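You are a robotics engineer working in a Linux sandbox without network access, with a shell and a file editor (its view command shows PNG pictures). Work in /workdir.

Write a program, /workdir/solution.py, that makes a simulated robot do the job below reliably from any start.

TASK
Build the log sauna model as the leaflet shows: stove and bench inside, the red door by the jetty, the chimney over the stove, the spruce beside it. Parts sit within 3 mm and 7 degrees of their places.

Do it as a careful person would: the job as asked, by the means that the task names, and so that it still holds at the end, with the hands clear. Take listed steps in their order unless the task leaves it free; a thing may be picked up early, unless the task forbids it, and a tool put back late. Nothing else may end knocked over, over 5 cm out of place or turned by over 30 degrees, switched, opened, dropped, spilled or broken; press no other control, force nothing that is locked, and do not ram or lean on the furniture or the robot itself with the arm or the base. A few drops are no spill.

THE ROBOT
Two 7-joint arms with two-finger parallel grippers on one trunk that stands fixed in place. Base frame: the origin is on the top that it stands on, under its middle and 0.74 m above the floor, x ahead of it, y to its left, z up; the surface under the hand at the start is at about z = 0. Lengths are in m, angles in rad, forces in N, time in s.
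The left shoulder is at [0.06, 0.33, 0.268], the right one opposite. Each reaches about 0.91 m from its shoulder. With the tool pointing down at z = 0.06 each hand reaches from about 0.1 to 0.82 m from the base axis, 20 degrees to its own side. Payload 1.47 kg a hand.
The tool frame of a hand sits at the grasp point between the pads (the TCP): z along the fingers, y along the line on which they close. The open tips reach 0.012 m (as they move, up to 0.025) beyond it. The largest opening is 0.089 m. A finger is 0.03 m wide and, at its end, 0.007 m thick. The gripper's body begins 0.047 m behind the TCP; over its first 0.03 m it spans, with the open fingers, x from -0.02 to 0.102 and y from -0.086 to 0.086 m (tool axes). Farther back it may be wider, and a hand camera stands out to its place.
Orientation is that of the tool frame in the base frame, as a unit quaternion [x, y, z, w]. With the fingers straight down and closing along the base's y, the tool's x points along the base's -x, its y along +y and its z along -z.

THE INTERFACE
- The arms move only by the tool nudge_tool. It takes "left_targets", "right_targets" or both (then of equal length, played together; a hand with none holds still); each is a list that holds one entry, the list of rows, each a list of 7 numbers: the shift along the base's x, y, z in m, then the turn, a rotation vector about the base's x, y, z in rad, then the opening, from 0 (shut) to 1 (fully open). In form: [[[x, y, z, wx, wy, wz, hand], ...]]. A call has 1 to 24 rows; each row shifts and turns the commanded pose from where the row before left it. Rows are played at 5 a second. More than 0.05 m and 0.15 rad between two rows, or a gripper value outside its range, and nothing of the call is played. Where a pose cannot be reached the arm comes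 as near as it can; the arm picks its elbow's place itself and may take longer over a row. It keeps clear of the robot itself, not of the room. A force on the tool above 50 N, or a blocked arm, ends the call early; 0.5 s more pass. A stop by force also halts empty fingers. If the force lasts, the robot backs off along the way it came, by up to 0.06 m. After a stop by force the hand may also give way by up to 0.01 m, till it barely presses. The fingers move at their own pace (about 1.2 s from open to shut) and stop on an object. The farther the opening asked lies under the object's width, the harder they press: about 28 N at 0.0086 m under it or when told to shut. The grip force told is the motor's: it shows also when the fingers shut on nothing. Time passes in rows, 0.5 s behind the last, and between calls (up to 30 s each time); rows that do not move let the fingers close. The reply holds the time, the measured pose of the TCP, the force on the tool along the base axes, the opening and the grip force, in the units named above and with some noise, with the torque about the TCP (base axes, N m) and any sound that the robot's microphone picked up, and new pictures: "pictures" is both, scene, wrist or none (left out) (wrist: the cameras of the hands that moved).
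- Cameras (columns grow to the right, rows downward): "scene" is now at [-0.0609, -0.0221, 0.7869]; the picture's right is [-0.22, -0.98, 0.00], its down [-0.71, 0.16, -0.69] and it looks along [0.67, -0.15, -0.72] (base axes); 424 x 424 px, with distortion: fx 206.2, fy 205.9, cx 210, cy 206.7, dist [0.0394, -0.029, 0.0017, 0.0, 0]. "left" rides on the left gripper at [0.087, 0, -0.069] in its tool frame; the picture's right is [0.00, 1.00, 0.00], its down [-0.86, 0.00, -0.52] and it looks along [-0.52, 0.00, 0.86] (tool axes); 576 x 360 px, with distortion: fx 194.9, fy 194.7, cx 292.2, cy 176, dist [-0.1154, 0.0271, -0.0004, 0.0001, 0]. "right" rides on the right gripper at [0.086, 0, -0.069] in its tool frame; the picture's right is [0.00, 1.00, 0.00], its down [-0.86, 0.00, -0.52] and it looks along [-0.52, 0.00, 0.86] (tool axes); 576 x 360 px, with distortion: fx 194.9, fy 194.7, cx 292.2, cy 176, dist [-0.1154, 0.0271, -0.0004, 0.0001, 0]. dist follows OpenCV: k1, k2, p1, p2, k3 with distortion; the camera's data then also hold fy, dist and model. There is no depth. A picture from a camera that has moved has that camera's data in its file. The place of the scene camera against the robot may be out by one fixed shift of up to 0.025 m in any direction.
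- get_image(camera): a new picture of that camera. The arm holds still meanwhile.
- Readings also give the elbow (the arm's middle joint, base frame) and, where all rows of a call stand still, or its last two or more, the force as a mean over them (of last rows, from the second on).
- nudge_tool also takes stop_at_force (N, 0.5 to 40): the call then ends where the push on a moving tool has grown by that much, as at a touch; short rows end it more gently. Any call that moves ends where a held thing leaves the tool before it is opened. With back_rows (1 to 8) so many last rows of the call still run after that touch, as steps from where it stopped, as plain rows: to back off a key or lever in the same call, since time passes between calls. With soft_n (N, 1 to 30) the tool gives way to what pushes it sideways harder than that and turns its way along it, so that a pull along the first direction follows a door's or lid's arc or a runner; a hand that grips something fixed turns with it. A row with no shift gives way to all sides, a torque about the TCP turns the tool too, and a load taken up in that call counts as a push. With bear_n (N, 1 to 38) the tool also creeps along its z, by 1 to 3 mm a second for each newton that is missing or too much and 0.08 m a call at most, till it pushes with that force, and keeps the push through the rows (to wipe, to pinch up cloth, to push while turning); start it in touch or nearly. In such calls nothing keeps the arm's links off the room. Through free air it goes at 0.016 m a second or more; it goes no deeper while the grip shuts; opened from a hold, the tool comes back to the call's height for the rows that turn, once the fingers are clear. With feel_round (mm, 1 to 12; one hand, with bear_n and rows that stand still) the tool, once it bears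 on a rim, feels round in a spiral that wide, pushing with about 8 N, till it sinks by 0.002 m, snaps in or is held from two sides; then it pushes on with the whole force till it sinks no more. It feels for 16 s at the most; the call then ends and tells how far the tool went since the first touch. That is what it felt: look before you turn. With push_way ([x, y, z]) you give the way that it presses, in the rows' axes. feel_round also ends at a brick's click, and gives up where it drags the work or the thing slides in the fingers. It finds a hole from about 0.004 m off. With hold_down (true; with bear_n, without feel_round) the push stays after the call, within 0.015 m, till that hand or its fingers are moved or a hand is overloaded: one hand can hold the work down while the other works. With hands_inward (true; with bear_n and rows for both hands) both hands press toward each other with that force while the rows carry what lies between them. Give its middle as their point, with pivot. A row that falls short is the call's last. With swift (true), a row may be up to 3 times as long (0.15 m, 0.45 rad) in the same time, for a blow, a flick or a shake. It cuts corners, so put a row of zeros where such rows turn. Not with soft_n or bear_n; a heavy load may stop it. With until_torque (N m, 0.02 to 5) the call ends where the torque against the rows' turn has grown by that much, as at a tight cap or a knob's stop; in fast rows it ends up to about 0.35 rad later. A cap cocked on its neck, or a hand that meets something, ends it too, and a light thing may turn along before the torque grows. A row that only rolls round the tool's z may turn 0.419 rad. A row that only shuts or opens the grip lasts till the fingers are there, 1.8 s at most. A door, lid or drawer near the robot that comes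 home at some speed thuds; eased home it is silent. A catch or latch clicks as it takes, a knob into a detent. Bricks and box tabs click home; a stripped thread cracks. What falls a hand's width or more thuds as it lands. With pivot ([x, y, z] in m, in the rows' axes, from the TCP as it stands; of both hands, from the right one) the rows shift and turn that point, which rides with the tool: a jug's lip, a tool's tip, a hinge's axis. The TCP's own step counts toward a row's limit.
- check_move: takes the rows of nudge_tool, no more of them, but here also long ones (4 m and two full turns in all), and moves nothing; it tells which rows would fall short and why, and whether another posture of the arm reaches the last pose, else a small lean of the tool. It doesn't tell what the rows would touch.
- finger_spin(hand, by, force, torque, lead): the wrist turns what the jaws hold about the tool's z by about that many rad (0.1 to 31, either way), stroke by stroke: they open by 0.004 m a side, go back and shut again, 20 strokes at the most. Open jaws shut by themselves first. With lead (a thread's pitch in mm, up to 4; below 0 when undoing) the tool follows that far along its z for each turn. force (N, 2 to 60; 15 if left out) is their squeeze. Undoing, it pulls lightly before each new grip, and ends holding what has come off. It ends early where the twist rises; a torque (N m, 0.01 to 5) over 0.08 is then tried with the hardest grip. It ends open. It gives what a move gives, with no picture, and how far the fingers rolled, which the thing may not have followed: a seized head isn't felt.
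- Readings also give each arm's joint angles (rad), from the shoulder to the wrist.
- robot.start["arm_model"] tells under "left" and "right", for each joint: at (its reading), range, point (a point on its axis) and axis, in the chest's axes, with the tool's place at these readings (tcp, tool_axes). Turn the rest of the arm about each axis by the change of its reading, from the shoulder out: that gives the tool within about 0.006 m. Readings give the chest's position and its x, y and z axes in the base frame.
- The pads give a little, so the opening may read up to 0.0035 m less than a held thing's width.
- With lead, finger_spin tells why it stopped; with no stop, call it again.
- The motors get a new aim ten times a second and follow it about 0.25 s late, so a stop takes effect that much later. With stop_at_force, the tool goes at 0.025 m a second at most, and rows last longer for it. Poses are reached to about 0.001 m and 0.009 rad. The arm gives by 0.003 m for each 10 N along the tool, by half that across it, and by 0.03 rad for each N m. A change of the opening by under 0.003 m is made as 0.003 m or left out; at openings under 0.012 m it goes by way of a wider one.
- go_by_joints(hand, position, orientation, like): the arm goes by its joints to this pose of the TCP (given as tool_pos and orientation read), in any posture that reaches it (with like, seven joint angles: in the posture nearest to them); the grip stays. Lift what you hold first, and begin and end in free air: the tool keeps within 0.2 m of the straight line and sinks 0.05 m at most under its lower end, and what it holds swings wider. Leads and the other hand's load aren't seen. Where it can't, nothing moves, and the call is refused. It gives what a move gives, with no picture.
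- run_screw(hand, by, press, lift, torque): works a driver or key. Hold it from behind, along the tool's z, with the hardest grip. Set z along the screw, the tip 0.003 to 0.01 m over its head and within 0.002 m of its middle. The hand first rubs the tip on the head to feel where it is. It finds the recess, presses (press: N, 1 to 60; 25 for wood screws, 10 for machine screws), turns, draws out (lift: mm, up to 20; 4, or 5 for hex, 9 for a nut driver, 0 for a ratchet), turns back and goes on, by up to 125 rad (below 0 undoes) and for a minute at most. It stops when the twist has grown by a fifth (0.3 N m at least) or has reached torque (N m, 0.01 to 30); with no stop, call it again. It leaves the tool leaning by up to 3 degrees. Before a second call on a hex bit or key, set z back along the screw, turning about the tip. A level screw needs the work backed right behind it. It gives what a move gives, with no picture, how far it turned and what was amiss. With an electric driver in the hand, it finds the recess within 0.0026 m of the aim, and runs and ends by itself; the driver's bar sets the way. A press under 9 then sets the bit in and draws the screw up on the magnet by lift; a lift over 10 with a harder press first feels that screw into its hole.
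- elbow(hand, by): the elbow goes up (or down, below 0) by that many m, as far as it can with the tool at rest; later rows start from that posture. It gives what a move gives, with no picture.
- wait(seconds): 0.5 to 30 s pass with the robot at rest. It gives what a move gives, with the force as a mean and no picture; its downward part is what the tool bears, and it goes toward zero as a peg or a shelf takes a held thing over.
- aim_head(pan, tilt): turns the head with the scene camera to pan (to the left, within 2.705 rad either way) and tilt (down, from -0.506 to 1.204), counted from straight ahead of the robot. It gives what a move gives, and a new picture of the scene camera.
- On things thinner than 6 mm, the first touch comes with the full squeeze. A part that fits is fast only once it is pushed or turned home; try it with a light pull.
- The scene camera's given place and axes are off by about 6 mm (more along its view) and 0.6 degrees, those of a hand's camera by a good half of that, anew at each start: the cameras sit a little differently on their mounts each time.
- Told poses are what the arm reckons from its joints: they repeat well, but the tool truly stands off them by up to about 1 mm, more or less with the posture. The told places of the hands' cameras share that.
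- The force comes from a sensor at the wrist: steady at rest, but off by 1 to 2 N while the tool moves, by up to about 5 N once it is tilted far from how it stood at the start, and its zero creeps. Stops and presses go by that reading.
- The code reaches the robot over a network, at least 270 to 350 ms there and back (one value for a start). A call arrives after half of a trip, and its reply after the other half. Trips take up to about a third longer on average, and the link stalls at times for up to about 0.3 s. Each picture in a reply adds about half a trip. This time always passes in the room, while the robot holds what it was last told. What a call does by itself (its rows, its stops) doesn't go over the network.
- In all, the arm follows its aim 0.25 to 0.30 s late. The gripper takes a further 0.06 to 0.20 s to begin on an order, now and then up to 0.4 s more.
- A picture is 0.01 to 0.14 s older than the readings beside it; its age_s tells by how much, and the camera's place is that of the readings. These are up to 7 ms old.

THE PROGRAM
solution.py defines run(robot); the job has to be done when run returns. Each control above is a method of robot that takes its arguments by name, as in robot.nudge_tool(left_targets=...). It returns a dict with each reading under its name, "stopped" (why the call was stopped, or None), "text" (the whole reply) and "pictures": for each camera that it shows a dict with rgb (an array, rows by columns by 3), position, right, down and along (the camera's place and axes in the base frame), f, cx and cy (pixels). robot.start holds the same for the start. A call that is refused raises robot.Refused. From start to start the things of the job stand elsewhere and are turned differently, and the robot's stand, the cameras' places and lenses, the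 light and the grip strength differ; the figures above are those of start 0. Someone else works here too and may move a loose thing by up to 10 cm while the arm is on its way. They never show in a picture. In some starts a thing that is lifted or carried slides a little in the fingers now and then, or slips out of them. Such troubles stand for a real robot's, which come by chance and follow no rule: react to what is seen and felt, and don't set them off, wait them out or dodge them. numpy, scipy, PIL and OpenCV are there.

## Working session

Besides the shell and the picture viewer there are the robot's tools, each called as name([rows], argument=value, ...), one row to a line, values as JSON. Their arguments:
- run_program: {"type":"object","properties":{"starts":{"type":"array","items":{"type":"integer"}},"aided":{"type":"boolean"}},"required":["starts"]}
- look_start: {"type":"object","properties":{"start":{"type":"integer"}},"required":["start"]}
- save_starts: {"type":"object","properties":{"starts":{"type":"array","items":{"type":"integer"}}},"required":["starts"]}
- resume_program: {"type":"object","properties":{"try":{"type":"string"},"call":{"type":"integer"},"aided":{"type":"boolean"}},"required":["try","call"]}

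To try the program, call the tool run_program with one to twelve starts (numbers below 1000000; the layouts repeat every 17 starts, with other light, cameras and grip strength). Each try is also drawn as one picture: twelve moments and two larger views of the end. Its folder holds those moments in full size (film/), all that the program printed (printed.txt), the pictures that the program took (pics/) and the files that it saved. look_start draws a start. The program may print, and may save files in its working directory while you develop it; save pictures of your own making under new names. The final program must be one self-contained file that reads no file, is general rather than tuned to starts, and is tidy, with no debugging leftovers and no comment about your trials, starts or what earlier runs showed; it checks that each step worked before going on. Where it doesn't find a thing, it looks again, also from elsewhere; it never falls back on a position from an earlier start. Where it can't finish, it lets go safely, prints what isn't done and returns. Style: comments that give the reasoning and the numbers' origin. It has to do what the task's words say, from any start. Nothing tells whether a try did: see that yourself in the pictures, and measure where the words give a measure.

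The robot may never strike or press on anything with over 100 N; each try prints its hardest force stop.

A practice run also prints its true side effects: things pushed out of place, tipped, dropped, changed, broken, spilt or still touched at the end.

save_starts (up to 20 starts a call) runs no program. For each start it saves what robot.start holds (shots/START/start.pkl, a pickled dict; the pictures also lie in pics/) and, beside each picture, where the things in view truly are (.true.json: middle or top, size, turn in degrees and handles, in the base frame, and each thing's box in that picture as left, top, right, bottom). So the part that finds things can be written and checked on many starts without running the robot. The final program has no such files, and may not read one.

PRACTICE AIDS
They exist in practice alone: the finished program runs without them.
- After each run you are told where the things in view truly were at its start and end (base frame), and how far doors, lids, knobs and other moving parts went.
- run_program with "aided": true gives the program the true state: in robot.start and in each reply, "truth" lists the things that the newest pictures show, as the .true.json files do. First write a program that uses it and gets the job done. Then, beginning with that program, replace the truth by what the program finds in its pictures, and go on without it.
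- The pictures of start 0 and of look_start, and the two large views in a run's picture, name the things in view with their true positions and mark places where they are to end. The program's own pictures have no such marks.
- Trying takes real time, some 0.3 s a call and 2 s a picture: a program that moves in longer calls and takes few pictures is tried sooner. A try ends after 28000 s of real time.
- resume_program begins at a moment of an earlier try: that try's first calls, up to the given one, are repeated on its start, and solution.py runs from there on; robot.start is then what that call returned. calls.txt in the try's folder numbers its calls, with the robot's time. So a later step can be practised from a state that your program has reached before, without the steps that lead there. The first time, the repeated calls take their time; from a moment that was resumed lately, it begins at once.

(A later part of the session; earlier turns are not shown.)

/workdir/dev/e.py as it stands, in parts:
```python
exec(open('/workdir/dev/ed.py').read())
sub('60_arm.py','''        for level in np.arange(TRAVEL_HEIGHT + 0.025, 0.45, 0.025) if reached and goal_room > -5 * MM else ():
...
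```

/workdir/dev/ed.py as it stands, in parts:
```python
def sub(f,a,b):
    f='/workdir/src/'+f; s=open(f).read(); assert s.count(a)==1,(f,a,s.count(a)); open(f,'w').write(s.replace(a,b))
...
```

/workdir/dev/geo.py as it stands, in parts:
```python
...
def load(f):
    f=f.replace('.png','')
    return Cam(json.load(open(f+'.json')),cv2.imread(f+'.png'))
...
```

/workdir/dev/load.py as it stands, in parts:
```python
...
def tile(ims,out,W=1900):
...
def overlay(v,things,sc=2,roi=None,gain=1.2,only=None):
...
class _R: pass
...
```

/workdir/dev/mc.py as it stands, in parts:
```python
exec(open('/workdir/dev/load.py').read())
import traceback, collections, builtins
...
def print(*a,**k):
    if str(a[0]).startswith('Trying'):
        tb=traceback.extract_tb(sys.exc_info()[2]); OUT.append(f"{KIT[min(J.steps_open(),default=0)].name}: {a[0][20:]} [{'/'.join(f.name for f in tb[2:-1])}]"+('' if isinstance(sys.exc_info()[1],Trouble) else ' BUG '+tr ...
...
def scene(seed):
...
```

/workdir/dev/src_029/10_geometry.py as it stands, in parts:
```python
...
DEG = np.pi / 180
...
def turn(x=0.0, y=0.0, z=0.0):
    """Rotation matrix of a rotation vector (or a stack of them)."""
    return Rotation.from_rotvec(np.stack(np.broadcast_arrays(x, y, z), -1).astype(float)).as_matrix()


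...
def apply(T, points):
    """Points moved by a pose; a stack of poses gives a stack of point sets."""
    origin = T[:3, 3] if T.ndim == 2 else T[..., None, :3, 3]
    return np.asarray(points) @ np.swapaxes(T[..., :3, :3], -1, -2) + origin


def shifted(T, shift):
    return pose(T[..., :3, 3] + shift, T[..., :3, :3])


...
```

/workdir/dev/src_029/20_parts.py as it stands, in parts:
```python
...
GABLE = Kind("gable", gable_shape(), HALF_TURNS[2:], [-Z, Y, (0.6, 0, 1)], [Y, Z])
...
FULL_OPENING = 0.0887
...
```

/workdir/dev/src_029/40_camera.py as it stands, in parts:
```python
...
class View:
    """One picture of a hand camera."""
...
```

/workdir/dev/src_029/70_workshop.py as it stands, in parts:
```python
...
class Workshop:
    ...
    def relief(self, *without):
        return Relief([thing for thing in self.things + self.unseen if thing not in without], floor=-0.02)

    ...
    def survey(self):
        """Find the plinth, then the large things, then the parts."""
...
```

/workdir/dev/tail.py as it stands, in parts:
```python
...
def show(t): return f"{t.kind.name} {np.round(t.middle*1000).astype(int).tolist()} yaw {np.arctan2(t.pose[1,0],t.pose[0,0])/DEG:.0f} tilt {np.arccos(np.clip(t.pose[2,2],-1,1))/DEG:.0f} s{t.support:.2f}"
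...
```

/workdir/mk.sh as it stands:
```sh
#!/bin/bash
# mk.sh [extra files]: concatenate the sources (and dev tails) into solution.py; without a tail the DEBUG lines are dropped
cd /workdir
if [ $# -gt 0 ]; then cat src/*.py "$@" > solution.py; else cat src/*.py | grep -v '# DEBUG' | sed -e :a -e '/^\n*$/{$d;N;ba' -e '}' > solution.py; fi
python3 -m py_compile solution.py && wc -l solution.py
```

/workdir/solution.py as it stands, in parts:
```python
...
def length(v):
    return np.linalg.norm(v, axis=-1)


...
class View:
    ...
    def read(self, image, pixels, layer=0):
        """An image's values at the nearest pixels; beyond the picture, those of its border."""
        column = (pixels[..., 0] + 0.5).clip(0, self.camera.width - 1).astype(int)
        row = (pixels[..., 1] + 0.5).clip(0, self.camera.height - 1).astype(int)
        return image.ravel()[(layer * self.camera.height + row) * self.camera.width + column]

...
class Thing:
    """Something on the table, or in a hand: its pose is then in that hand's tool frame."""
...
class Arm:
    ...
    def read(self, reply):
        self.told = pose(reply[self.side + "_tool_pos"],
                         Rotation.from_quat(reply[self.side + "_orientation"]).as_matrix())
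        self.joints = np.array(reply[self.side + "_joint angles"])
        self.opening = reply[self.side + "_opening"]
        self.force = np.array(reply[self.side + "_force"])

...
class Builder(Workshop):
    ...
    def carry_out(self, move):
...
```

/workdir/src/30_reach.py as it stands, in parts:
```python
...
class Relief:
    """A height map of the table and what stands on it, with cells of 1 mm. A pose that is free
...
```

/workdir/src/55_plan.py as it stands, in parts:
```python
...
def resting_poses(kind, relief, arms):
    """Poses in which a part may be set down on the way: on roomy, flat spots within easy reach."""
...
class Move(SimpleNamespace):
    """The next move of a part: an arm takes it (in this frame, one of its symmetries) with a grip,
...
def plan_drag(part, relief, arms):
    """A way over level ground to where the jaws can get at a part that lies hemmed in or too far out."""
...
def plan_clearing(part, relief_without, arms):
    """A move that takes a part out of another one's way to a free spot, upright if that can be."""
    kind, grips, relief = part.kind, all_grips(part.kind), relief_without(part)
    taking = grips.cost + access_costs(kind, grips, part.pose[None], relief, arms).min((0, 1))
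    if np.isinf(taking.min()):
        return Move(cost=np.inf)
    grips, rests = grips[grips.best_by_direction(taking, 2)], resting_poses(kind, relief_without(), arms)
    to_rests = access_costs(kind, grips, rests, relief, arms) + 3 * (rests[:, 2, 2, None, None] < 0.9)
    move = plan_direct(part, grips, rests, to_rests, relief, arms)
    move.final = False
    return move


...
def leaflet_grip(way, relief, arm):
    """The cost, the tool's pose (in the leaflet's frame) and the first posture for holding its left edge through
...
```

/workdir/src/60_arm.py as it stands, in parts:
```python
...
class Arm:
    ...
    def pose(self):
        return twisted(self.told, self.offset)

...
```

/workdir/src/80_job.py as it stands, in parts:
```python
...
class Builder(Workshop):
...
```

```bash
cd /workdir && python - <<'E'
exec(open('/workdir/dev/ed.py').read())
sub('55_plan.py','''    if np.isinf(taking.min()):
        return Move(cost=np.inf)
    grips, rests''','''    if np.isinf(taking.min()):
        return plan_drag(part, relief, arms)
    grips, rests''')
E
cat > dev/t8.py <<'E'
import sys; sys.argv=['',0,0]+sys.argv[1:]
exec(open('/workdir/dev/mc.py').read())
P=builtins.print
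j,r,lay,what=scene(3)
for o in j.loose[:17:3]:
    t0=time.time(); m=plan_clearing(o,j.relief,j.arms); P(show(o),round(float(m.cost),1),show(Thing(o.kind,m.place)),round(time.time()-t0))
    for _ in range(2):
        j.carry_out(m)
        if length(o.middle-Thing(o.kind,m.place).middle)<0.01: break
    P('   ',show(o))
E
export OMP_NUM_THREADS=1; python dev/mc.py 1041 1042 | cut -c1-600 & python dev/t8.py; wait; ./mk.sh; awk 'length>120' solution.py
```

```text
long log [436, 60, 19] yaw 99 tilt 0 1.4 long log [340, 244, 10] yaw 0 tilt 0 2
    long log [340, 244, 10] yaw 0 tilt 0
door log [565, 80, 18] yaw 94 tilt 0 4.4 door log [580, 324, 10] yaw 0 tilt 0 1
    door log [580, 324, 10] yaw 0 tilt 0
gable [468, -380, 30] yaw -89 tilt 0 inf gable [416, 52, 16] yaw 90 tilt 90 1
1041 lay 4 OK 436 85s  {} ['short right drag/carry_out 216 [-0.81  1.63 -0.39  0.5  -2.02 -0.84  2.12]', 'short right drag/carry_out 292 [-0.84  1.71 -0.39  0.5  -2.04 -1.01  2.14]', 'short right rise/drag 299 [-0.84  1.66 -0.39  0.5  -2.08 -1.08  2.22]']
2603 solution.pyTraceback (most recent call last):
  File "/workdir/dev/t8.py", line 8, in <module>
    j.carry_out(m)
    ~~~~~~~~~~~^^^
  File "/workdir/src/80_job.py", line 400, in carry_out
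    self.put(arms[-1], move.place, move.final)
    ~~~~~~~~^^^^^^^^^^^^^^^^^^^^^^^^^^^^^^^^^^
  File "/workdir/src/80_job.py", line 231, in put
    self.hover(arm, place @ inverse(part.pose))
    ~~~~~~~~~~^^^^^^^^^^^^^^^^^^^^^^^^^^^^^^^^^
  File "/workdir/src/80_job.py", line 75, in hover
    self.go(arm, shifted(tool, max(HOVER, 0.02 - room) * UP))
    ~~~~~~~^^^^^^^^^^^^^^^^^^^^^^^^^^^^^^^^^^^^^^^^^^^^^^^^^^
  File "/workdir/src/70_workshop.py", line 61, in go
    arm.travel(goal, relief, like)
    ~~~~~~~~~~^^^^^^^^^^^^^^^^^^^^
  File "/workdir/src/60_arm.py", line 223, in travel
    (from_start, from_goal), way = self.way_to(goal, relief, like, attempt)
                                   ~~~~~~~~~~~^^^^^^^^^^^^^^^^^^^^^^^^^^^^^
  File "/workdir/src/60_arm.py", line 181, in way_to
    raise Trouble("there is no clear way for the arm")
Trouble: there is no clear way for the arm
```

```bash
cd /workdir && sed -n '/^class Kind/,/^def building_steps/p' src/20_parts.py | grep -n "Kind(" ; cat > dev/t8.py <<'E'
import sys; sys.argv=['',0,0]+sys.argv[1:]
exec(open('/workdir/dev/mc.py').read())
P=builtins.print
j,r,lay,what=scene(3)
o=[t for t in j.loose if t.kind is GABLE][0]
rests=resting_poses(GABLE,j.relief(),j.arms); P(len(rests),np.unique(rests[:,2,2].round(2),return_counts=True))
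for o in j.loose[6:17:2]:
    m=plan_clearing(o,j.relief,j.arms); P(show(o),round(float(m.cost),1))
E
OMP_NUM_THREADS=1 python dev/t8.py
```

```text
27:PLINTH = Kind("plinth", plinth_shape())
28:NARROW_TRAY = Kind("narrow tray", tray_shape(153, 97), HALF_TURNS[2:])
29:WIDE_TRAY = Kind("wide tray", tray_shape(148.5, 160), HALF_TURNS[2:])
31:LEAFLET = Kind("leaflet", leaflet_shape())
32:DOOR_LOG = Kind("door log", log_shape(80, END_WALL, door=True), HALF_TURNS, [-Z, Y], [Y, Z])
33:LONG_LOG = Kind("long log", log_shape(80, END_WALL), HALF_TURNS, [-Z, Y], [Y, Z])
34:SHORT_LOG = Kind("short log", log_shape(60, SIDE_WALL), HALF_TURNS, [-Z, Y], [Y, Z])
35:GABLE = Kind("gable", gable_shape(), HALF_TURNS[2:], [-Z, Y, (0.6, 0, 1)], [Y, Z])
36:ROOF = Kind("roof", roof_shape(), [], [-Z], [Y], clarity=0.75, sharpness=0.8)
37:STOVE = Kind("stove", stove_shape(), QUARTER_TURNS, [-Z, X, Z], [X, Y, Z], clarity=0.55, sharpness=0.8)
38:BENCH = Kind("bench", bench_shape(), [], [-Z, -X, X, Y, -Y, (1, 0, 1), Z], [X, Y, Z])
39:CHIMNEY = Kind("chimney", chimney_shape(), QUARTER_TURNS, [-Z, (1, 0, -0.027), Z], [X, Y, Z],
42:SPRUCE = Kind("spruce", spruce_shape(), QUARTER_TURNS, [-Z] + [a + 0.2 * Z for a in ROUND_ABOUT[:4]], ROUND_ABOUT,
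44:SPRUCE_FOOT = Kind("foot", Shape(SPRUCE.shape.solids[:1], MM))
45:SPRUCE_CROWN = Kind("crown", Shape(SPRUCE.shape.solids[1:]))
108 (array([-0.86,  0.  ,  1.  ]), array([36, 36, 36]))
gable [468, -380, 30] yaw -89 tilt 0 1.3
short log [514, -379, 19] yaw 91 tilt 0 2.8
short log [403, -232, 7] yaw -92 tilt 90 7.4
chimney [402, -10, 29] yaw 2 tilt 0 3.4
door log [653, 86, 19] yaw 94 tilt 0 2.8
stove [251, 150, 11] yaw -48 tilt 90 4.4
```

```bash
cd /workdir && ./mk.sh && rm -rf dev/src_030 && cp -r src dev/src_030 && pgrep -fa mc.py
```

```text
2603 solution.py
```

run_program(starts=[106,112,114,116,117,121], aided=false)

```text
start 106: the program ran to its end; ended at 1513 s after 651 calls; force stops 0; side effects: none; picture: runs/032_start106/film.png
truly, at the start (base frame, m): sauna plinth middle [0.549, -0.461, 0.015], turned 85.0 degrees; model stove middle [0.667, -0.947, 0.011], turned 179.0 degrees; model sauna bench middle [0.619, -0.793, 0.025], turned 165.0 degrees; door log middle [0.67, -0.215, 0.019], turned 90.0 degrees; long log middle [0.626, -0.215, 0.019], turned 90.0 degrees; short log middle [0.653, -0.676, 0.019], turned 90.0 degrees; short log middle [0.607, -0.676, 0.019], turned 90.0 degrees; door log middle [0.582, -0.215, 0.019], turned 90.0 degrees; long log middle [0.538, -0.215, 0.019], turned 90.0 degrees; short log middle [0.561, -0.676, 0.019], turned 90.0 degrees; short log middle [0.515, -0.676, 0.019], turned 90.0 degrees; door log middle [0.494, -0.215, 0.019], turned 90.0 degrees; long log middle [0.45, -0.215, 0.019], turned 90.0 degrees; model gable middle [0.469, -0.676, 0.03], turned 90.0 degrees; model gable middle [0.409, -0.693, 0.03], turned -63.0 degrees; model roof middle [0.42, -0.897, 0.035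], turned 138.0 degrees
truly, at the end (base frame, m): sauna plinth middle [0.549, -0.461, 0.015], turned 85.0 degrees; model stove middle [0.532, -0.447, 0.031], turned -5.0 degrees; door log middle [0.571, -0.485, 0.071], turned 85.0 degrees; long log middle [0.487, -0.477, 0.051], turned 85.0 degrees; short log middle [0.523, -0.543, 0.041], turned -5.0 degrees; door log middle [0.571, -0.485, 0.031], turned 85.0 degrees; long log middle [0.487, -0.478, 0.071], turned 85.0 degrees; short log middle [0.524, -0.543, 0.061], turned 175.0 degrees; door log middle [0.571, -0.485, 0.051], turned 85.0 degrees; long log middle [0.487, -0.478, 0.031], turned 85.0 degrees; model gable middle [0.524, -0.543, 0.092], turned 175.0 degrees; model roof middle [0.529, -0.481, 0.101], turned 85.0 degrees; model chimney middle [0.532, -0.446, 0.14], turned 174.0 degrees; model spruce middle [0.528, -0.366, 0.047], turned 174.0 degrees; sauna leaflet middle [0.232, -0.48, 0.133], turned 85.0 degrees; gable board middle [0.534, -0.762, 0.005], turned 91.0 degrees
The sauna is built.

start 112: the program ran to its end; ended at 1466 s after 617 calls; force stops 0; side effects: none; picture: runs/032_start112/film.png
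truly, at the start (base frame, m): sauna plinth middle [0.575, -0.485, 0.015], turned -172.0 degrees; model stove middle [0.703, -0.903, 0.011], turned 29.0 degrees; model sauna bench middle [0.666, -0.847, 0.025], turned 2.0 degrees; door log middle [0.67, -0.215, 0.019], turned 90.0 degrees; long log middle [0.626, -0.215, 0.019], turned 90.0 degrees; short log middle [0.68, -0.676, 0.019], turned 124.0 degrees; short log middle [0.607, -0.676, 0.019], turned 90.0 degrees; door log middle [0.582, -0.215, 0.019], turned 90.0 degrees; long log middle [0.538, -0.215, 0.019], turned 90.0 degrees; short log middle [0.561, -0.676, 0.019], turned 90.0 degrees; short log middle [0.515, -0.676, 0.019], turned 90.0 degrees; door log middle [0.494, -0.215, 0.019], turned 90.0 degrees; long log middle [0.45, -0.215, 0.019], turned 90.0 degrees; model gable middle [0.469, -0.676, 0.03], turned 90.0 degrees; model gable middle [0.395, -0.622, 0.03], turned 91.0 degrees; model roof middle [0.492, -0.896, 0.039], turned -122.0 degrees
truly, at the end (base frame, m): sauna plinth middle [0.575, -0.485, 0.015], turned -172.0 degrees; door log middle [0.594, -0.459, 0.071], turned -172.0 degrees; long log middle [0.606, -0.541, 0.031], turned -173.0 degrees; short log middle [0.661, -0.491, 0.061], turned -82.0 degrees; short log middle [0.662, -0.492, 0.041], turned -82.0 degrees; door log middle [0.594, -0.459, 0.031], turned -172.0 degrees; long log middle [0.605, -0.541, 0.071], turned -172.0 degrees; short log middle [0.538, -0.508, 0.041], turned -82.0 degrees; short log middle [0.538, -0.509, 0.061], turned -83.0 degrees; door log middle [0.594, -0.458, 0.051], turned -172.0 degrees; long log middle [0.605, -0.542, 0.051], turned -172.0 degrees; model gable middle [0.538, -0.508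, 0.092], turned -82.0 degrees; model roof middle [0.6, -0.5, 0.101], turned -172.0 degrees; model chimney middle [0.566, -0.505, 0.14], turned 98.0 degrees; model spruce middle [0.488, -0.527, 0.047], turned -83.0 degrees; sauna leaflet middle [0.225, -0.508, 0.133], turned 91.0 degrees
Trying again, since the short log has slipped out of the fingers.
Trying again, since the short log has slipped out of the fingers.
Trying again, since the roof has slipped out of the fingers.
The sauna is built.

start 114: the program ran to its end; ended at 1846 s after 776 calls; force stops 0; side effects: none; picture: runs/032_start114/film.png
truly, at the start (base frame, m): sauna plinth middle [0.564, -0.458, 0.015], turned -178.0 degrees; model stove middle [0.714, -0.899, 0.011], turned -75.0 degrees; model sauna bench middle [0.628, -0.782, 0.025], turned -54.0 degrees; door log middle [0.657, -0.226, 0.019], turned 88.0 degrees; long log middle [0.613, -0.225, 0.019], turned 88.0 degrees; short log middle [0.71, -0.728, 0.007], turned -104.0 degrees; short log middle [0.607, -0.676, 0.019], turned 90.0 degrees; door log middle [0.569, -0.223, 0.019], turned 88.0 degrees; long log middle [0.525, -0.221, 0.019], turned 88.0 degrees; short log middle [0.561, -0.676, 0.019], turned 90.0 degrees; short log middle [0.515, -0.676, 0.019], turned 90.0 degrees; door log middle [0.481, -0.22, 0.019], turned 88.0 degrees; long log middle [0.437, -0.218, 0.019], turned 88.0 degrees; model gable middle [0.469, -0.676, 0.03], turned 90.0 degrees; model gable middle [0.36, -0.6, 0.007], turned -104.0 degrees; model roof middle [0.458, -0.889, 0.039], turned -149.0 degrees
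truly, at the end (base frame, m): sauna plinth middle [0.564, -0.458, 0.015], turned -178.0 degrees; door log middle [0.585, -0.433, 0.031], turned -178.0 degrees; long log middle [0.588, -0.517, 0.031], turned -178.0 degrees; short log middle [0.525, -0.478, 0.061], turned 92.0 degrees; short log middle [0.649, -0.473, 0.041], turned -88.0 degrees; door log middle [0.585, -0.433, 0.071], turned -178.0 degrees; short log middle [0.525, -0.478, 0.041], turned 92.0 degrees; door log middle [0.586, -0.434, 0.051], turned -178.0 degrees; long log middle [0.589, -0.518, 0.051], turned -178.0 degrees; model gable middle [0.526, -0.477, 0.092], turned -88.0 degrees; model roof middle [0.587, -0.475, 0.101], turned -178.0 degrees; model chimney middle [0.552, -0.476, 0.14], turned -88.0 degrees; model spruce middle [0.473, -0.491, 0.047], turned -178.0 degrees; sauna leaflet middle [0.223, -0.53, 0.133], turned 91.0 degrees; gable board middle [0.535, -0.765, 0.005], turned 90.0 degrees
Trying again, since seen closely, the gable needs another plan.
Trying again, since the gable has slipped out of the fingers.
Trying again, since the spruce has slipped out of the fingers.
Trying again, since the spruce has slipped out of the fingers.
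The sauna is built.

start 116: the program ran to its end; ended at 1286 s after 384 calls; force stops 0; side effects: none; picture: runs/032_start116/film.png
truly, at the start (base frame, m): sauna plinth middle [0.56, -0.459, 0.015], turned 92.0 degrees; model stove middle [0.595, -0.857, 0.027], turned -79.0 degrees; model sauna bench middle [0.681, -0.835, 0.025], turned 18.0 degrees; door log middle [0.67, -0.215, 0.019], turned 90.0 degrees; long log middle [0.626, -0.215, 0.019], turned 90.0 degrees; short log middle [0.653, -0.676, 0.019], turned 90.0 degrees; short log middle [0.607, -0.676, 0.019], turned 90.0 degrees; door log middle [0.582, -0.215, 0.019], turned 90.0 degrees; long log middle [0.538, -0.215, 0.019], turned 90.0 degrees; short log middle [0.561, -0.676, 0.019], turned 90.0 degrees; short log middle [0.515, -0.676, 0.019], turned 90.0 degrees; door log middle [0.494, -0.215, 0.019], turned 90.0 degrees; long log middle [0.45, -0.215, 0.019], turned 90.0 degrees; model gable middle [0.469, -0.676, 0.03], turned 90.0 degrees; model gable middle [0.421, -0.704, 0.03], turned -101.0 degrees; model roof middle [0.491, -0.876, 0.039], turned 92.0 degrees
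truly, at the end (base frame, m): sauna plinth middle [0.56, -0.459, 0.015], turned 92.0 degrees; model stove middle [0.541, -0.447, 0.031], turned 92.0 degrees; model sauna bench middle [0.681, -0.835, 0.025], turned 18.0 degrees; door log middle [0.67, -0.215, 0.019], turned 90.0 degrees; long log middle [0.626, -0.215, 0.019], turned 90.0 degrees; short log middle [0.619, -0.032, 0.01], turned 120.0 degrees; short log middle [0.34, -0.769, 0.01], turned 60.0 degrees; door log middle [0.582, -0.215, 0.019], turned 90.0 degrees; long log middle [0.538, -0.215, 0.019], turned 90.0 degrees; short log middle [0.561, -0.676, 0.019], turned 90.0 degrees; short log middle [0.515, -0.676, 0.019], turned 90.0 degrees; door log middle [0.494, -0.215, 0.019], turned 90.0 degrees; long log middle [0.45, -0.215, 0.019], turned 90.0 degrees; model gable middle [0.469, -0.676, 0.03], turned 90.0 degrees; model gable middle [0.421, -0.704, 0.03], turned -101.0 degrees; model roof middle [0.451, 0.012, 0.03], turned -180.0 degrees
Trying again, since the hands cannot get at the bench.
Trying again, since the hands cannot get at the bench.
Trying again, since the hands cannot get at the bench.
Trying again, since the hands cannot get at the bench.
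Trying again, since the hands cannot get at the bench.
Trying again, since the hands cannot get at the bench.
Trying again, since the hands cannot get at the bench.
Trying again, since the hands cannot get at the bench.
Trying again, since the hands cannot get at the bench.
Trying again, since the hands cannot get at the bench.
Trying again, since the hands cannot get at the bench.
Trying again, since the hands cannot get at the bench.
Not in place: bench, door log, long log, short log, short log, door log, long log, short log, short log, door log, long log, gable, gable, roof, chimney, spruce

start 117: the program ran to its end; ended at 1274 s after 575 calls; force stops 0; side effects: none; picture: runs/032_start117/film.png
truly, at the start (base frame, m): sauna plinth middle [0.484, -0.459, 0.015], turned 90.0 degrees; model stove middle [0.602, -0.866, 0.027], turned -151.0 degrees; model sauna bench middle [0.728, -0.802, 0.012], turned 173.0 degrees; door log middle [0.69, -0.237, 0.018], turned -67.0 degrees; long log middle [0.626, -0.215, 0.019], turned 90.0 degrees; short log middle [0.665, -0.611, 0.019], turned 89.0 degrees; short log middle [0.607, -0.676, 0.019], turned 90.0 degrees; door log middle [0.582, -0.215, 0.019], turned 90.0 degrees; long log middle [0.538, -0.215, 0.019], turned 90.0 degrees; short log middle [0.561, -0.676, 0.019], turned 90.0 degrees; short log middle [0.515, -0.676, 0.019], turned 90.0 degrees; door log middle [0.494, -0.215, 0.019], turned 90.0 degrees; long log middle [0.45, -0.215, 0.019], turned 90.0 degrees; model gable middle [0.469, -0.676, 0.03], turned 90.0 degrees; model gable middle [0.423, -0.676, 0.03], turned 90.0 degrees; model roof middle [0.404, -0.868, 0.037], turned 33.0 degrees
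truly, at the end (base frame, m): sauna plinth middle [0.484, -0.459, 0.015], turned 90.0 degrees; model sauna bench middle [0.467, -0.513, 0.029], turned 90.0 degrees; door log middle [0.509, -0.481, 0.031], turned 89.0 degrees; long log middle [0.424, -0.481, 0.031], turned -91.0 degrees; short log middle [0.466, -0.543, 0.041], turned 0.0 degrees; door log middle [0.509, -0.481, 0.051], turned 90.0 degrees; long log middle [0.424, -0.481, 0.071], turned 90.0 degrees; short log middle [0.466, -0.543, 0.061], turned 180.0 degrees; door log middle [0.508, -0.481, 0.071], turned 90.0 degrees; long log middle [0.424, -0.48, 0.051], turned 90.0 degrees; model gable middle [0.466, -0.543, 0.092], turned 0.0 degrees; model roof middle [0.467, -0.48, 0.101], turned 90.0 degrees; model chimney middle [0.467, -0.445, 0.14], turned -91.0 degrees; model spruce middle [0.455, -0.367, 0.047], turned -91.0 degrees; sauna leaflet middle [0.224, -0.506, 0.133], turned 90.0 degrees; gable board middle [0.535, -0.765, 0.005], turned 90.0 degrees
The sauna is built.

start 121: the program ran to its end; ended at 1511 s after 670 calls; force stops 0; side effects: none; picture: runs/032_start121/film.png
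truly, at the start (base frame, m): sauna plinth middle [0.589, -0.444, 0.015], turned -15.0 degrees; model stove middle [0.722, -0.874, 0.011], turned 13.0 degrees; model sauna bench middle [0.622, -0.782, 0.025], turned 100.0 degrees; door log middle [0.67, -0.215, 0.019], turned 90.0 degrees; long log middle [0.626, -0.215, 0.019], turned 90.0 degrees; short log middle [0.653, -0.676, 0.019], turned 90.0 degrees; short log middle [0.607, -0.676, 0.019], turned 90.0 degrees; door log middle [0.582, -0.215, 0.019], turned 90.0 degrees; long log middle [0.538, -0.215, 0.019], turned 90.0 degrees; short log middle [0.561, -0.676, 0.019], turned 90.0 degrees; short log middle [0.515, -0.676, 0.019], turned 90.0 degrees; door log middle [0.494, -0.215, 0.019], turned 90.0 degrees; long log middle [0.45, -0.215, 0.019], turned 90.0 degrees; model gable middle [0.469, -0.676, 0.03], turned 90.0 degrees; model gable middle [0.423, -0.676, 0.03], turned 90.0 degrees; model roof middle [0.47, -0.867, 0.039], turned -41.0 degrees
truly, at the end (base frame, m): sauna plinth middle [0.589, -0.444, 0.015], turned -15.0 degrees; door log middle [0.562, -0.46, 0.071], turned -15.0 degrees; short log middle [0.513, -0.405, 0.041], turned 75.0 degrees; short log middle [0.633, -0.436, 0.061], turned 75.0 degrees; door log middle [0.562, -0.461, 0.031], turned -15.0 degrees; long log middle [0.584, -0.379, 0.071], turned -15.0 degrees; short log middle [0.513, -0.404, 0.061], turned 75.0 degrees; short log middle [0.633, -0.437, 0.041], turned -105.0 degrees; door log middle [0.562, -0.461, 0.051], turned -15.0 degrees; model gable middle [0.513, -0.404, 0.092], turned 75.0 degrees; model roof middle [0.573, -0.42, 0.101], turned -15.0 degrees; model chimney middle [0.607, -0.429, 0.14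], turned -15.0 degrees; model spruce middle [0.686, -0.438, 0.047], turned -15.0 degrees; sauna leaflet middle [0.24, -0.523, 0.133], turned 87.0 degrees; gable board middle [0.535, -0.765, 0.005], turned 90.0 degrees
Trying again, since the stove did not show where it had been seen.
Trying again, since the short log has slipped out of the fingers.
The sauna is built.
```

```bash
cd /workdir; ls -d runs/03*; cat src/50_search.py; sed -n '/^LEAFLET_FACE/,/^PLINTH = /p' src/20_parts.py; cat dev/resurvey.py
```

```text
runs/032_start106
runs/032_start112
runs/032_start114
runs/032_start116
runs/032_start117
runs/032_start121
# ---------------------------------------------------------------------------
# Finding things: by colour first, then by edges
# ---------------------------------------------------------------------------

def painted(view, thing):
    """The number of the thing's solid that shows at each pixel (-1: none)."""
    place = thing.seen_from(view)
    numbers, depths = np.full(view.rgb.shape[:2], -1), np.full(view.rgb.shape[:2], np.inf)
    for number, solid in enumerate(thing.shape.solids):
        corners = apply(place, solid.corners)
        # The lens bends long edges, so the window is taken round points along them.
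        pixels = view.camera.project(np.linspace(corners[:, None], corners[None], 5).reshape(-1, 3))
        (u0, v0), (u1, v1) = np.maximum([pixels.min(0) - 2, pixels.max(0) + 3], 0).astype(int)
        window = np.s_[v0:v1, u0:u1]
        planes = solid.planes @ inverse(place)
        rate = view.camera.rays[window] @ planes[:, :3].T + 1e-12
        enter = np.where(rate < 0, -planes[:, 3] / rate, 0).max(2)
        hit = (enter < np.where(rate > 0, -planes[:, 3] / rate, np.inf).min(2)) & (enter < depths[window])
        numbers[window][hit], depths[window][hit] = number, enter[hit]
    return numbers


def coloured(view, thing):
    """The pixels within the thing's outline, and how like its colour there each of them is."""
    numbers = painted(view, thing)
    likeness = np.zeros(numbers.shape)
    for colour in set(thing.shape.colours):
        where = np.isin(numbers, np.flatnonzero(thing.shape.colours == colour))
        likeness[where] = view.likeness(colour)[where]
    return numbers >= 0, likeness


def grown(mask, pixels):
    return cv2.dilate(mask.astype(np.uint8), None, iterations=pixels) > 0


def ends_first(distances):
    """Weights by the distance from a thing's middle: ends and corners tell most of its place and length."""
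    return 0.15 + (distances / distances.max(initial=1e-9)) ** 8


@functools.cache
def probes(kind, side):
    """For a thing on that side: points of it by colour, its main colour, and points round it."""
    def sample(points, count):
        odds = ends_first(length(points - shape.middle))
        return random.choice(points, count, p=odds / odds.sum())

    if kind is LEAFLET:
        return leaflet_marks(), "print", leaflet_marks()["white"]
    if kind in TRAYS:
        # Parts may hide a tray's corners, so it is told by its whole outline.
        outline = np.array([(*way / np.abs(way).max(), 0) for way in circle(1, 150)])
        inside, outside = (outline * (kind.shape.high + aside) + TRAY_HEIGHT / 2 * Z for aside in (-9 * MM, 9 * MM))
        return {"felt": inside}, "felt", outside
    shape, down, lying = kind.shape, kind.downs[side], kind.resting(kind.downs[side], 0, 0, 0, 0)
    random, steps = np.random.default_rng(0), np.linspace(-1, 1, 90) * (1.1 * shape.radius + 10 * MM)
    level = apply(inverse(lying), [(x, y, apply(lying, shape.middle)[2]) for x in steps for y in steps])
    enter, leave = shape.crossings(level, np.tile(down, (len(level), 1)))
    hit = (enter < leave).any(1)
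    # Points inside a part show its colour from every side. The flat things are probed on top.
    solid = (leave - enter).argmax(1) if kind.is_part else np.where(enter < leave, enter, np.inf).argmin(1)
    enter, leave, colours = enter[hit, solid[hit]], leave[hit, solid[hit]], shape.colours[solid[hit]]
    points = level[hit] + np.outer(enter + (leave - enter) * random.uniform(0.2, 0.9, len(enter)) * kind.is_part, down)
    names, counts = np.unique(colours, return_counts=True)
    # Small patches get more than their share: they tell the thing's front from its back.
    shares, count = np.sqrt(counts) / np.sqrt(counts).sum(), 30 + round(shape.radius / (2 * MM))
    own = {name: sample(points[colours == name], round(count * share))
           for name, share in zip(names, shares) if share > 0.15}
    if kind is STOVE:
        # Its top is as grey as the trays' felt: the four bright stones tell more of it.
        own["stone"] = np.repeat([solid.corners.mean(0) for solid in shape.solids[1:]], 8, axis=0)
    away = cv2.distanceTransform(1 - hit.reshape(90, 90).astype(np.uint8), cv2.DIST_L2, 3).ravel() * np.diff(steps)[0]
    ring = sample(level[np.abs(away - 6 * MM - 0.04 * shape.radius) < 2 * MM + 0.02 * shape.radius], count)
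    beside = length(ring[:, None] - level[hit]).argmin(1)
    return own, names[counts.argmax()], ring + np.outer((enter + leave)[beside] / 2, down)


def grid_pitch(kind):
    return 3 * MM + kind.shape.radius / 40


def around(point, reach):
    return (point[0] - reach, point[0] + reach), (point[1] - reach, point[1] + reach)


LEAST_SUPPORT, GOOD_SUPPORT = 0.1, 0.55


class Search:
    """Looks for things in some pictures. Pixels that known things account for are left out."""

    def __init__(self, views, known=()):
        self.views, self.known, self.relief = views, [], Relief([])
        self.free = {view: view.open_pixels.copy() for view in views}
        self.bare = dict.fromkeys(views, False)     # where the plinth shows
        for thing in known:
            self.add(thing)

    def on_plinth(self, points):
        plinths = [thing for thing in self.known if thing.kind is PLINTH]
        return plinths[0].is_under(points) if plinths else np.zeros(points.shape[:-1], bool)

    def add(self, thing):
        self.known.append(thing)
        self.relief.add(thing)
        for view in self.views if thing.kind not in TRAYS else ():
            if thing.kind.name == "table":
                outline = painted(view, thing) < 0
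            else:
                outline, likeness = coloured(view, thing)
                self.free[view] &= ~grown(likeness > 0.2, 1) | (thing.kind is LEAFLET)
                self.bare[view] = likeness > 0.2 if thing.kind is PLINTH else self.bare[view] & ~outline
            # Shadows, the floor beyond the table and some of the leaflet's print are as dark as the stove.
            # On the plinth shadows are coloured, so what is grey there is a part.
            if thing.kind is PLINTH or not self.on_plinth(thing.middle):
                shade = grown(outline, 5) & ~(outline & (thing.kind is PLINTH))
                self.free[view] &= ~(shade & (view.likeness("slate") + view.likeness("iron") > 0.2))

    def telling(self, view, likeness):
        """The pixels that speak for or against a thing. The plinth hides nothing, so where it shows
        in another colour, that speaks against the thing."""
        return self.free[view] | self.bare[view] & (likeness < 0.2)

    def share(self, points, colour):
        """How like the colour each set of points looks. Near pictures count most, and
        what no picture shows counts as a third."""
        points = points.astype(np.float32)
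        some = points[:, ::max(1, points.shape[1] // 2)]
        nearness = np.array([view.read(view.open_pixels, view.project(some)).any(1)
                             / length(some[:, 0] - view.pose[:3, 3]) ** 3 for view in self.views])
        nearness /= nearness.max(0) + 1e-9
        total, weight = np.full(len(points), 0.03), np.full(len(points), 0.1)
        for view, near in zip(self.views, nearness):
            chosen = np.flatnonzero(near > 0.25)
            pixels = view.project(points[chosen])
            free = view.read(self.telling(view, view.likeness(colour)), pixels)
            total[chosen] += near[chosen] * np.where(free, view.read(view.likeness(colour), pixels), 0.1).mean(1)
            weight[chosen] += near[chosen] * np.where(free, 1, 0.3).mean(1)
        return total / weight

    def colour_match(self, kind, side, places, thinned=1):
        own, main, around = probes(kind, side)
        match = sum(len(points) * self.share(apply(places, points[::thinned]), colour)
                    for colour, points in own.items()) / sum(map(len, own.values()))
        return match - 0.7 * self.share(apply(places, around[::thinned]), main)

    def grid(self, kind, side, area):
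        """Of the poses on that side all over the area, those that fit the colours best at a first glance."""
        shape, down, pitch = kind.shape, kind.downs[side], grid_pitch(kind)
        x, y = combinations(*(np.arange(low, high, pitch) for low, high in area))
        ground = self.relief.under(np.c_[x, y]) * kind.is_part
        if kind.is_part:
            own, main, _ = probes(kind, side)
            # The stove's middle is hidden by its stones, so a compact part is tried at a few points.
            points = own[main][:6] if shape.radius < 0.025 else shape.middle[None]
            shares = self.share(apply(kind.resting(down, x, y, 0, ground), points), main)
            likely = np.argsort(-shares)[:np.clip((shares > 0.6 * shares.max()).sum(), 100, 2000)]
            x, y, ground = x[likely], y[likely], ground[likely]
        alike = np.isclose(kind.symmetries[:, :3, :3] @ down @ down, 1).sum()
        # The trays stand about square to the table's edge.
        yaws = np.arange(*((-0.4, 0.4) if kind in TRAYS else (0, 2 * np.pi / alike)), 1.5 * pitch / shape.radius)
        places = kind.resting(down, x[:, None], y[:, None], yaws, ground[:, None]).reshape(-1, 4, 4)
        core, matches = np.random.default_rng(0).permutation(shape.core(2 * MM))[:120], []
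        for some in np.array_split(places, len(places) // 10000 + 1):
            # On the plinth a part may bridge the walls, high above what lies under its middle.
            high = self.on_plinth((some @ pose(shape.middle))[:, :3, 3]) & kind.is_part
            some[high, 2, 3] += 2 * MM - self.relief.headroom(apply(some[high], core), 0)
            matches.append(self.colour_match(kind, side, some, 4))
        return places[np.argsort(-np.concatenate(matches))[:3000]]

    def guesses(self, kind, side, area, count):
        """So many different poses on that side that fit the pictures well, each bettered by random steps."""
        def match(places):
            # Where a few pictures show the whole area there is time to weigh the edges as well.
            colours = self.colour_match(kind, side, places)
            if np.ptp(area[0]) > 0.3:
                return colours
            return colours / 2 + edge_match(Thing(kind, places[0]), places, views)

        middle = [*np.mean(area, 1), 0.02]
        views = self.nearest_views(Thing(kind, pose(middle - kind.shape.middle)), 4)
        places = self.grid(kind, side, area)
        middle, random = pose(kind.shape.middle), np.random.default_rng(0)
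        places = places[np.argsort(-match(places))] @ middle
        spread = grid_pitch(kind) * np.array([0.5, 0.5, 0, 0, 0, 1 / kind.shape.radius])
        for _ in range(count):
            best = places[0]
            for scale in (2.5, 1.5, 0.8, 0.4):
                tries = twisted(best, np.r_[[np.zeros(6)], random.normal(size=(100, 6)) * spread * scale])
                matches = match(tries @ inverse(middle))
                best = tries[matches.argmax()]
            yield matches.max(), best @ inverse(middle)
            others = inverse(places[0]) @ places
            aside = length(others[:, :3, 3] / np.minimum(kind.shape.high - kind.shape.low, 0.1)) > 0.7
            turned = np.abs(np.diagonal(others, axis1=1, axis2=2)).min(1) < np.cos(20 * DEG)
            places = places[aside | turned]
            if not len(places):
                break

    def variants(self, kind, place):
        """Poses that colours hardly tell from this one: end for end, and leaning on what lies under it."""
        places, middle = [place], pose(kind.shape.middle)
        if kind.is_part and len(kind.symmetries) != 4:
            places.append(twisted(place @ middle, [0, 0, 0, 0, 0, np.pi]) @ inverse(middle))
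        if len(kind.symmetries) == 4 and kind.shape.radius > 0.05 and self.on_plinth((place @ middle)[:3, 3]):
            # In a notch or against a wall a log may come to rest at any roll.
            places += [place @ pose(rotation=turn(x=roll)) for roll in (30 * DEG, -30 * DEG)]
        if kind.is_part and np.ptp(self.relief.under(apply(place, kind.shape.corners))) > 3 * MM:
            for flat, pivot in itertools.product(list(places), (X, -X, Y, -Y)):
                leaning = self.relief.let_down(kind.shape, flat, 0.1 * kind.shape.radius * pivot)
                if min(gap(leaning, other)[1] for other in places) > 2 * DEG:
                    places.append(leaning)
        return places

    def nearest_views(self, thing, count=5):
        points = apply(thing.pose, thing.shape.edges.point[::20])
        worth = np.array([view.read(view.open_pixels, view.project(points)) @ length(points - view.pose[:3, 3]) ** -2
                          for view in self.views])
        return [self.views[k] for k in np.argsort(-worth)[:count] if worth[k] > 0.15 * worth.max()]

    def colour_support(self, thing, in_front):
        """How well its colours fill the thing's outline, less a part of how much they spill over it.
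        Pixels of known things count as far as it is sure to be in front of them (0 to 1)."""
        sums = np.zeros((2, 2))
        for view in self.nearest_views(thing):
            (outline, likeness), free = coloured(view, thing), self.free[view]
            filled = np.where(self.telling(view, likeness), likeness, 0.3 + in_front * (likeness - 0.3))
            zones = ((outline & view.open_pixels, filled),
                     (free & grown(outline, 3) & ~grown(outline, 1), view.likeness(probes(thing.kind, 0)[1])))
            for k, (zone, values) in enumerate(zones):
                weights = ends_first(length(np.argwhere(zone)[:, ::-1] - view.project(thing.middle)))
                sums[k] += weights @ values[zone], weights.sum()
        inside, outside = sums[:, 0] / (sums[:, 1] + 1e-9)
        return inside - 0.6 * outside

    def afloat(self, part):
        """How far a part is above what it should rest on (below 0: sunk into it), with 1.5 mm of doubt sideways."""
        points = apply(part.pose, part.shape.skin(4 * MM))
        grounds = np.array([self.relief.under(points + (*aside, 0)) for aside in circle(1.5 * MM * np.sqrt(2), 4)])
        least, most = (np.percentile(points[:, 2] - ground, 1) for ground in (grounds.max(0), grounds.min(0)))
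        return np.clip(0, least, most)

    def support(self, thing):
        """Fit the thing to the edges, and tell how well edges and colours then speak for it (up to 1)."""
        doubts = {thing: doubt(5, 1, 0.3, 5) if thing.kind.is_part else doubt(8, 0.001, 0.001, 3)}
        reaches = (9, 7, 5, 4, 3, 2, 1.5, 1.5)[0 if thing.shape.radius > 0.1 else 2:]
        edges = refine(doubts, self.nearest_views(thing), self.known, reaches=reaches)[thing]
        if thing.kind.is_part:
            edges /= 1 + (self.afloat(thing) / (4 * MM)) ** 4
        # On the cabin wood lies on wood. There the edges decide: a log that is not there has up to 0.67 of them.
        in_front = self.on_plinth(thing.middle) * np.clip((edges - 0.65) / 0.1, 0, 1)
        return edges * self.colour_support(thing, in_front) if edges > 0.15 else 0.0

    def candidates(self, kind, area, tries):
        """Things fitted to the edges from the best guesses on each side, with their support."""
        guesses = [guess for side in range(len(kind.downs)) for guess in self.guesses(kind, side, area, tries)]
        least = max(match for match, _ in guesses) - 0.35
        things = [Thing(kind, variant) for match, place in guesses if match >= least
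                  for variant in self.variants(kind, place)]
        return {thing: self.support(thing) for thing in things}

    def bettered(self, thing, support):
        """The best of a doubtful fit and of fits begun near it, on all sides, with its support."""
        supports, random = {thing: support}, np.random.default_rng(0)
        if support < GOOD_SUPPORT and thing.shape.radius < 0.1:
            tries = 3 if len(thing.kind.downs) < 4 else 1
            supports |= self.candidates(thing.kind, around(thing.middle, 10 * MM), tries)
        middle, size = pose(thing.shape.middle), thing.shape.high - thing.shape.low
        for _ in range(int(support < GOOD_SUPPORT) + int(support < 0.7)):
            best = max(supports, key=supports.get)
            shifts = random.normal(size=(4, 3)) * (MM + np.minimum(size / 15, 8 * MM)) @ best.pose[:3, :3].T * [1, 1, 0]
            turns = np.outer(random.normal(size=4), UP) * 6 * MM / thing.shape.radius
            places = twisted(best.pose @ middle, np.c_[shifts, turns]) @ inverse(middle)
            if thing.kind.is_part:
                places[::2] = [self.relief.let_down(thing.shape, place, 0) for place in places[::2]]
            supports |= {other: self.support(other) for other in (Thing(thing.kind, place) for place in places)}
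        return max(supports.items(), key=lambda item: item[1])

    def find(self, wanted, area, least=LEAST_SUPPORT):
        """Things of the kinds that are listed, within the area ((x from, to), (y from, to)). The best
        supported one is taken first, since a part of a log or a gable looks much like another part."""
        found, wanted = [], list(wanted)
        for _ in range(len(wanted)):
            # Each round sees more clearly, with more of the pictures accounted for.
            supports = {}
            for kind in dict.fromkeys(wanted):
                supports |= self.candidates(kind, area, wanted.count(kind) + 3)
            ranked = sorted(supports.items(), key=lambda item: -item[1])
            good = [item for item in ranked if item[1] > max(GOOD_SUPPORT, least)]
            if not good:
                good = [max((self.bettered(*item) for item in ranked[:2]), key=lambda item: item[1])]
            if good[0][1] < least:
                break
            for thing, support in good:
                apart = [other.shape.depths(apply(inverse(other.pose), thing.middle)).min() for other in found]
                if thing.kind in wanted and min(apart, default=1) > 5 * MM:
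                    thing, thing.support = self.bettered(thing, support) if support > GOOD_SUPPORT else (thing, support)
                    found.append(thing)
                    wanted.remove(thing.kind)
                    self.add(thing)
            if not wanted:
                break
        return found

    def find_table(self, middle):
        """The table's top: the hull of the large white patches at its level that reach into the work area."""
        x, y = np.meshgrid(np.arange(0.1, 1.0, 0.004), np.arange(-0.9, 0.9, 0.004) + middle[1])
        points = np.dstack([x, y, 0 * x]).reshape(-1, 3)
        # Pale chairs beside the table get up to 0.7.
        white = (self.share(points[:, None], "white") > 0.8).reshape(x.shape).astype(np.uint8)
        white = cv2.morphologyEx(white, cv2.MORPH_OPEN, np.ones((4, 4)))
        _, patches, stats, _ = cv2.connectedComponentsWithStats(white)
        within = np.isin(patches, patches[(np.abs(x - 0.52) < 0.2) & (np.abs(y - middle[1]) < 0.55)])
        top = points[((patches > 0) & within & (stats[patches, cv2.CC_STAT_AREA] > 200)).ravel(), :2] / MM
        outline = cv2.approxPolyDP(cv2.convexHull(top.astype(np.float32)), 4, True)[:, 0]
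        table = Thing(Kind("table", Shape([prism(outline, -1, 0, "white", axis=2)])), np.eye(4))
        self.add(table)
        return table


LEAFLET_FACE = pose(rotation=turn(y=-30 * DEG))    # an A3 board that leans back, from its lower edge's middle


def leaflet_shape():
    def sheet(back, front, left, right, low, high, colour):
        return Solid(apply(LEAFLET_FACE, box(back, front, left, right, low, high, colour).corners) / MM, colour)

    gussets = [prism([(-5, 0), (-160, 0), (-120, 200)], y - 3, y + 3, "white", axis=1) for y in (-140, 140)]
    return Shape([sheet(-4, 0, -211, 211, 3, 300, "white"), sheet(0, 0.2, 112, 175, 28, 83, "iron"),
                  box(-165, -2, -211, 211, 0, 3, "white")] + gussets, 4 * MM)


def leaflet_marks():
    """Points on the leaflet's twelve pictures, on the paper between them and on its dark plan view."""
    def spots(across, up, reach):
        return apply(LEAFLET_FACE, MM * np.array([(0, a + i, b + j) for a in across for b in up
                                                  for i, j in circle(reach, 3)]))

    rows = (50, 125, 215)
    return {"white": spots((-203, -102, 0, 102, 203), rows, 3), "print": spots((-152, -51, 51, 152), rows, 10),
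            "iron": spots((128, 143, 158), (42, 55, 68), 5)}


class Kind:
    """A sort of thing: its shape, the turns that leave it alike, the sides that it can lie on
    (as the way down in its own frame, upright first) and the lines along which jaws may close on it."""

    def __init__(self, name, shape, symmetries=(), downs=((0, 0, -1),), grip_axes=(), clarity=1.0, sharpness=1.0):
        self.name, self.shape = name, shape
        # Against a wooden part: how well it stands out in pictures all in all, and how well its edges do.
        self.clarity, self.sharpness = clarity, sharpness
        self.symmetries = pose(rotation=[turn()] + list(symmetries))
        self.downs = unit(np.array(downs, float))
        self.grip_axes = unit(np.array(grip_axes, float).reshape(-1, 3))
        self.is_part = len(grip_axes) > 0

    def resting(self, down, x, y, yaw, ground):
        """Pose(s) of the thing lying on that side with its middle over (x, y)."""
        lying = turn_onto(down, -UP)
        height = -((self.shape.corners - self.shape.middle) @ lying[2]).min()
        middle = np.stack(np.broadcast_arrays(x, y, ground + height), -1)
        return pose(middle, turn(z=yaw) @ lying) @ pose(-self.shape.middle)


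X, Y, Z = np.eye(3)
HALF_TURNS = [turn(*np.pi * axis) for axis in (X, Y, Z)]
QUARTER_TURNS = [turn(z=k * np.pi / 2) for k in (1, 2, 3)]
ROUND_ABOUT = [np.array([np.cos(a), np.sin(a), 0]) for a in np.arange(8) * np.pi / 8]

PLINTH = Kind("plinth", plinth_shape())
__name__='x'; exec(open('/workdir/dev/t10.py').read())
for run in sys.argv[1:]:
    states=sorted(glob.glob(f'/workdir/runs/{run}/state*'))
    log=open(f'/workdir/runs/{run}/log.txt').read().splitlines()
    hi=int([l for l in log if '   table ' in l][0].split()[0][1:])
    j,V=looks(run,0,hi); V=[v for v in V if v.by=='look_down' and v.call>6]
    V=V[-9:] if len(V)<=10 else V[-10:]
    j2=restore(run,int(states[1][-8:-4])); j.fixtures=j2.fixtures; j.loose=[]; j.surveyed=False
    l=[pickle.load(open(f,'rb')) for f in sorted(glob.glob(f'/workdir/runs/{run}/look*.pkl')) if int(f[-8:-4])>hi][0]
    j.fixtures=restore(run,l['state']).fixtures
    T={(t['name'],tuple(np.round(t['centre'],2))):t for v in V for t in v.truth or [] if t['name'] in NAMES and 'plinth' not in t['name']}
    t0=time.time(); j.find_missing(V); bad=[]
    for t in j.loose:
        d=min([length(np.array(x['centre'][:2])-t.middle[:2]) for x in T.values() if NAMES[x['name']] is t.kind],default=9)
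        if d>0.008: bad.append((show(t),round(t.support,2),round(d*1000)))
    print(run,len(T),'missing',[k.name for k in j.missing()],'bad',bad,'logs',sorted(round(float(t.support),2) for t in j.loose if 'log' in t.kind.name)[:3],round(time.time()-t0),flush=True)
```

save_starts(starts=[116])

```text
shots/116: start.pkl, pics/000_scene.true.json, pics/000_right.true.json, pics/000_left.true.json
```

```bash
cd /workdir && cat > dev/offl.py <<'E'
exec(open('/workdir/dev/load.py').read())
import json
def pics(run):
    out=[]
    for f in sorted(glob.glob(f'/workdir/runs/{run}/pics/*.json'),key=lambda f:int(os.path.basename(f).split('_')[0])):
        d=json.load(open(f)); d['rgb']=cv2.imread(f[:-4]+'png')[...,::-1].copy(); n,side=os.path.basename(f)[:-5].split('_'); out.append((int(n),side,d))
    return out
class Done(BaseException): pass
def replay(run,start):
    """a Builder whose looks return the run's pictures in their order, and whose arms do not move"""
    r=_R(); r.start=pickle.load(open(f'/workdir/shots/{start}/start.pkl','rb')); j=Builder(r)
    queue=[p for p in pics(run) if p[1]!='scene' and p[0]>0]
    def look(arm):
        n,side,d=queue.pop(0); v=View(getattr(j,side).camera,d,FULL_OPENING); v.n=n; j.seen.append(v); return v
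    j.seen=[]; Arm.look=look; Builder.go=lambda *a,**k: None; Builder.open_wide=lambda *a: None
    return j
E
cat > dev/t8.py <<'E'
exec(open('/workdir/dev/offl.py').read())
j=replay('032_start116',116)
class S(BaseException): pass
def fm(s,v): s.views=v; raise S
Builder.find_missing=fm
try: j.survey()
except S: pass
print([v.n for v in j.seen],show(j.plinth),[(show(t),round(t.support,2)) for t in j.fixtures])
if j.leaflet:
    lf=j.leaflet; end = apply(lf.pose, [0, 0.211, 0])
    swung = pose(end, turn(z=-10 * DEG)) @ pose([0, -0.211, 0]); along = turn(z=-3 * DEG) @ lf.pose[:3, 1]
    for y in (-0.525,-0.5,-0.475):
        way = np.array([lf.pose, swung, shifted(swung, min(y - end[1], 0) * along)])
        print(y,leaflet_grip(way,j.relief(lf),j.left)[0],leaflet_grip(way,Relief([]),j.left)[0])
tile([overlay(v,[j.leaflet] if j.leaflet else [],1) for v in j.views[2:8]],'/tmp/a.png',1750)
E
time OMP_NUM_THREADS=1 python dev/t8.py
```

```text
[5, 8, 11, 13, 16, 20, 22, 25, 28, 30, 33, 35, 38, 40, 43] plinth [560, -458, 15] yaw 92 tilt 0 [('table [420, -298, 0] yaw 0 tilt 0', 0.0), ('leaflet [255, -453, 130] yaw 3 tilt 0', np.float64(0.44)), ('narrow tray [533, -213, 4] yaw 0 tilt 0', np.float64(0.65)), ('wide tray [535, -766, 4] yaw -0 tilt 0', np.float64(0.56))]
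-0.525 3.992591588238665 3.87154087855794
-0.5 3.427510504342575 3.3466002633954304
-0.475 3.0713589651890763 3.035558464880655
real	0m25.453s
user	0m24.394s
sys	0m0.609s
```

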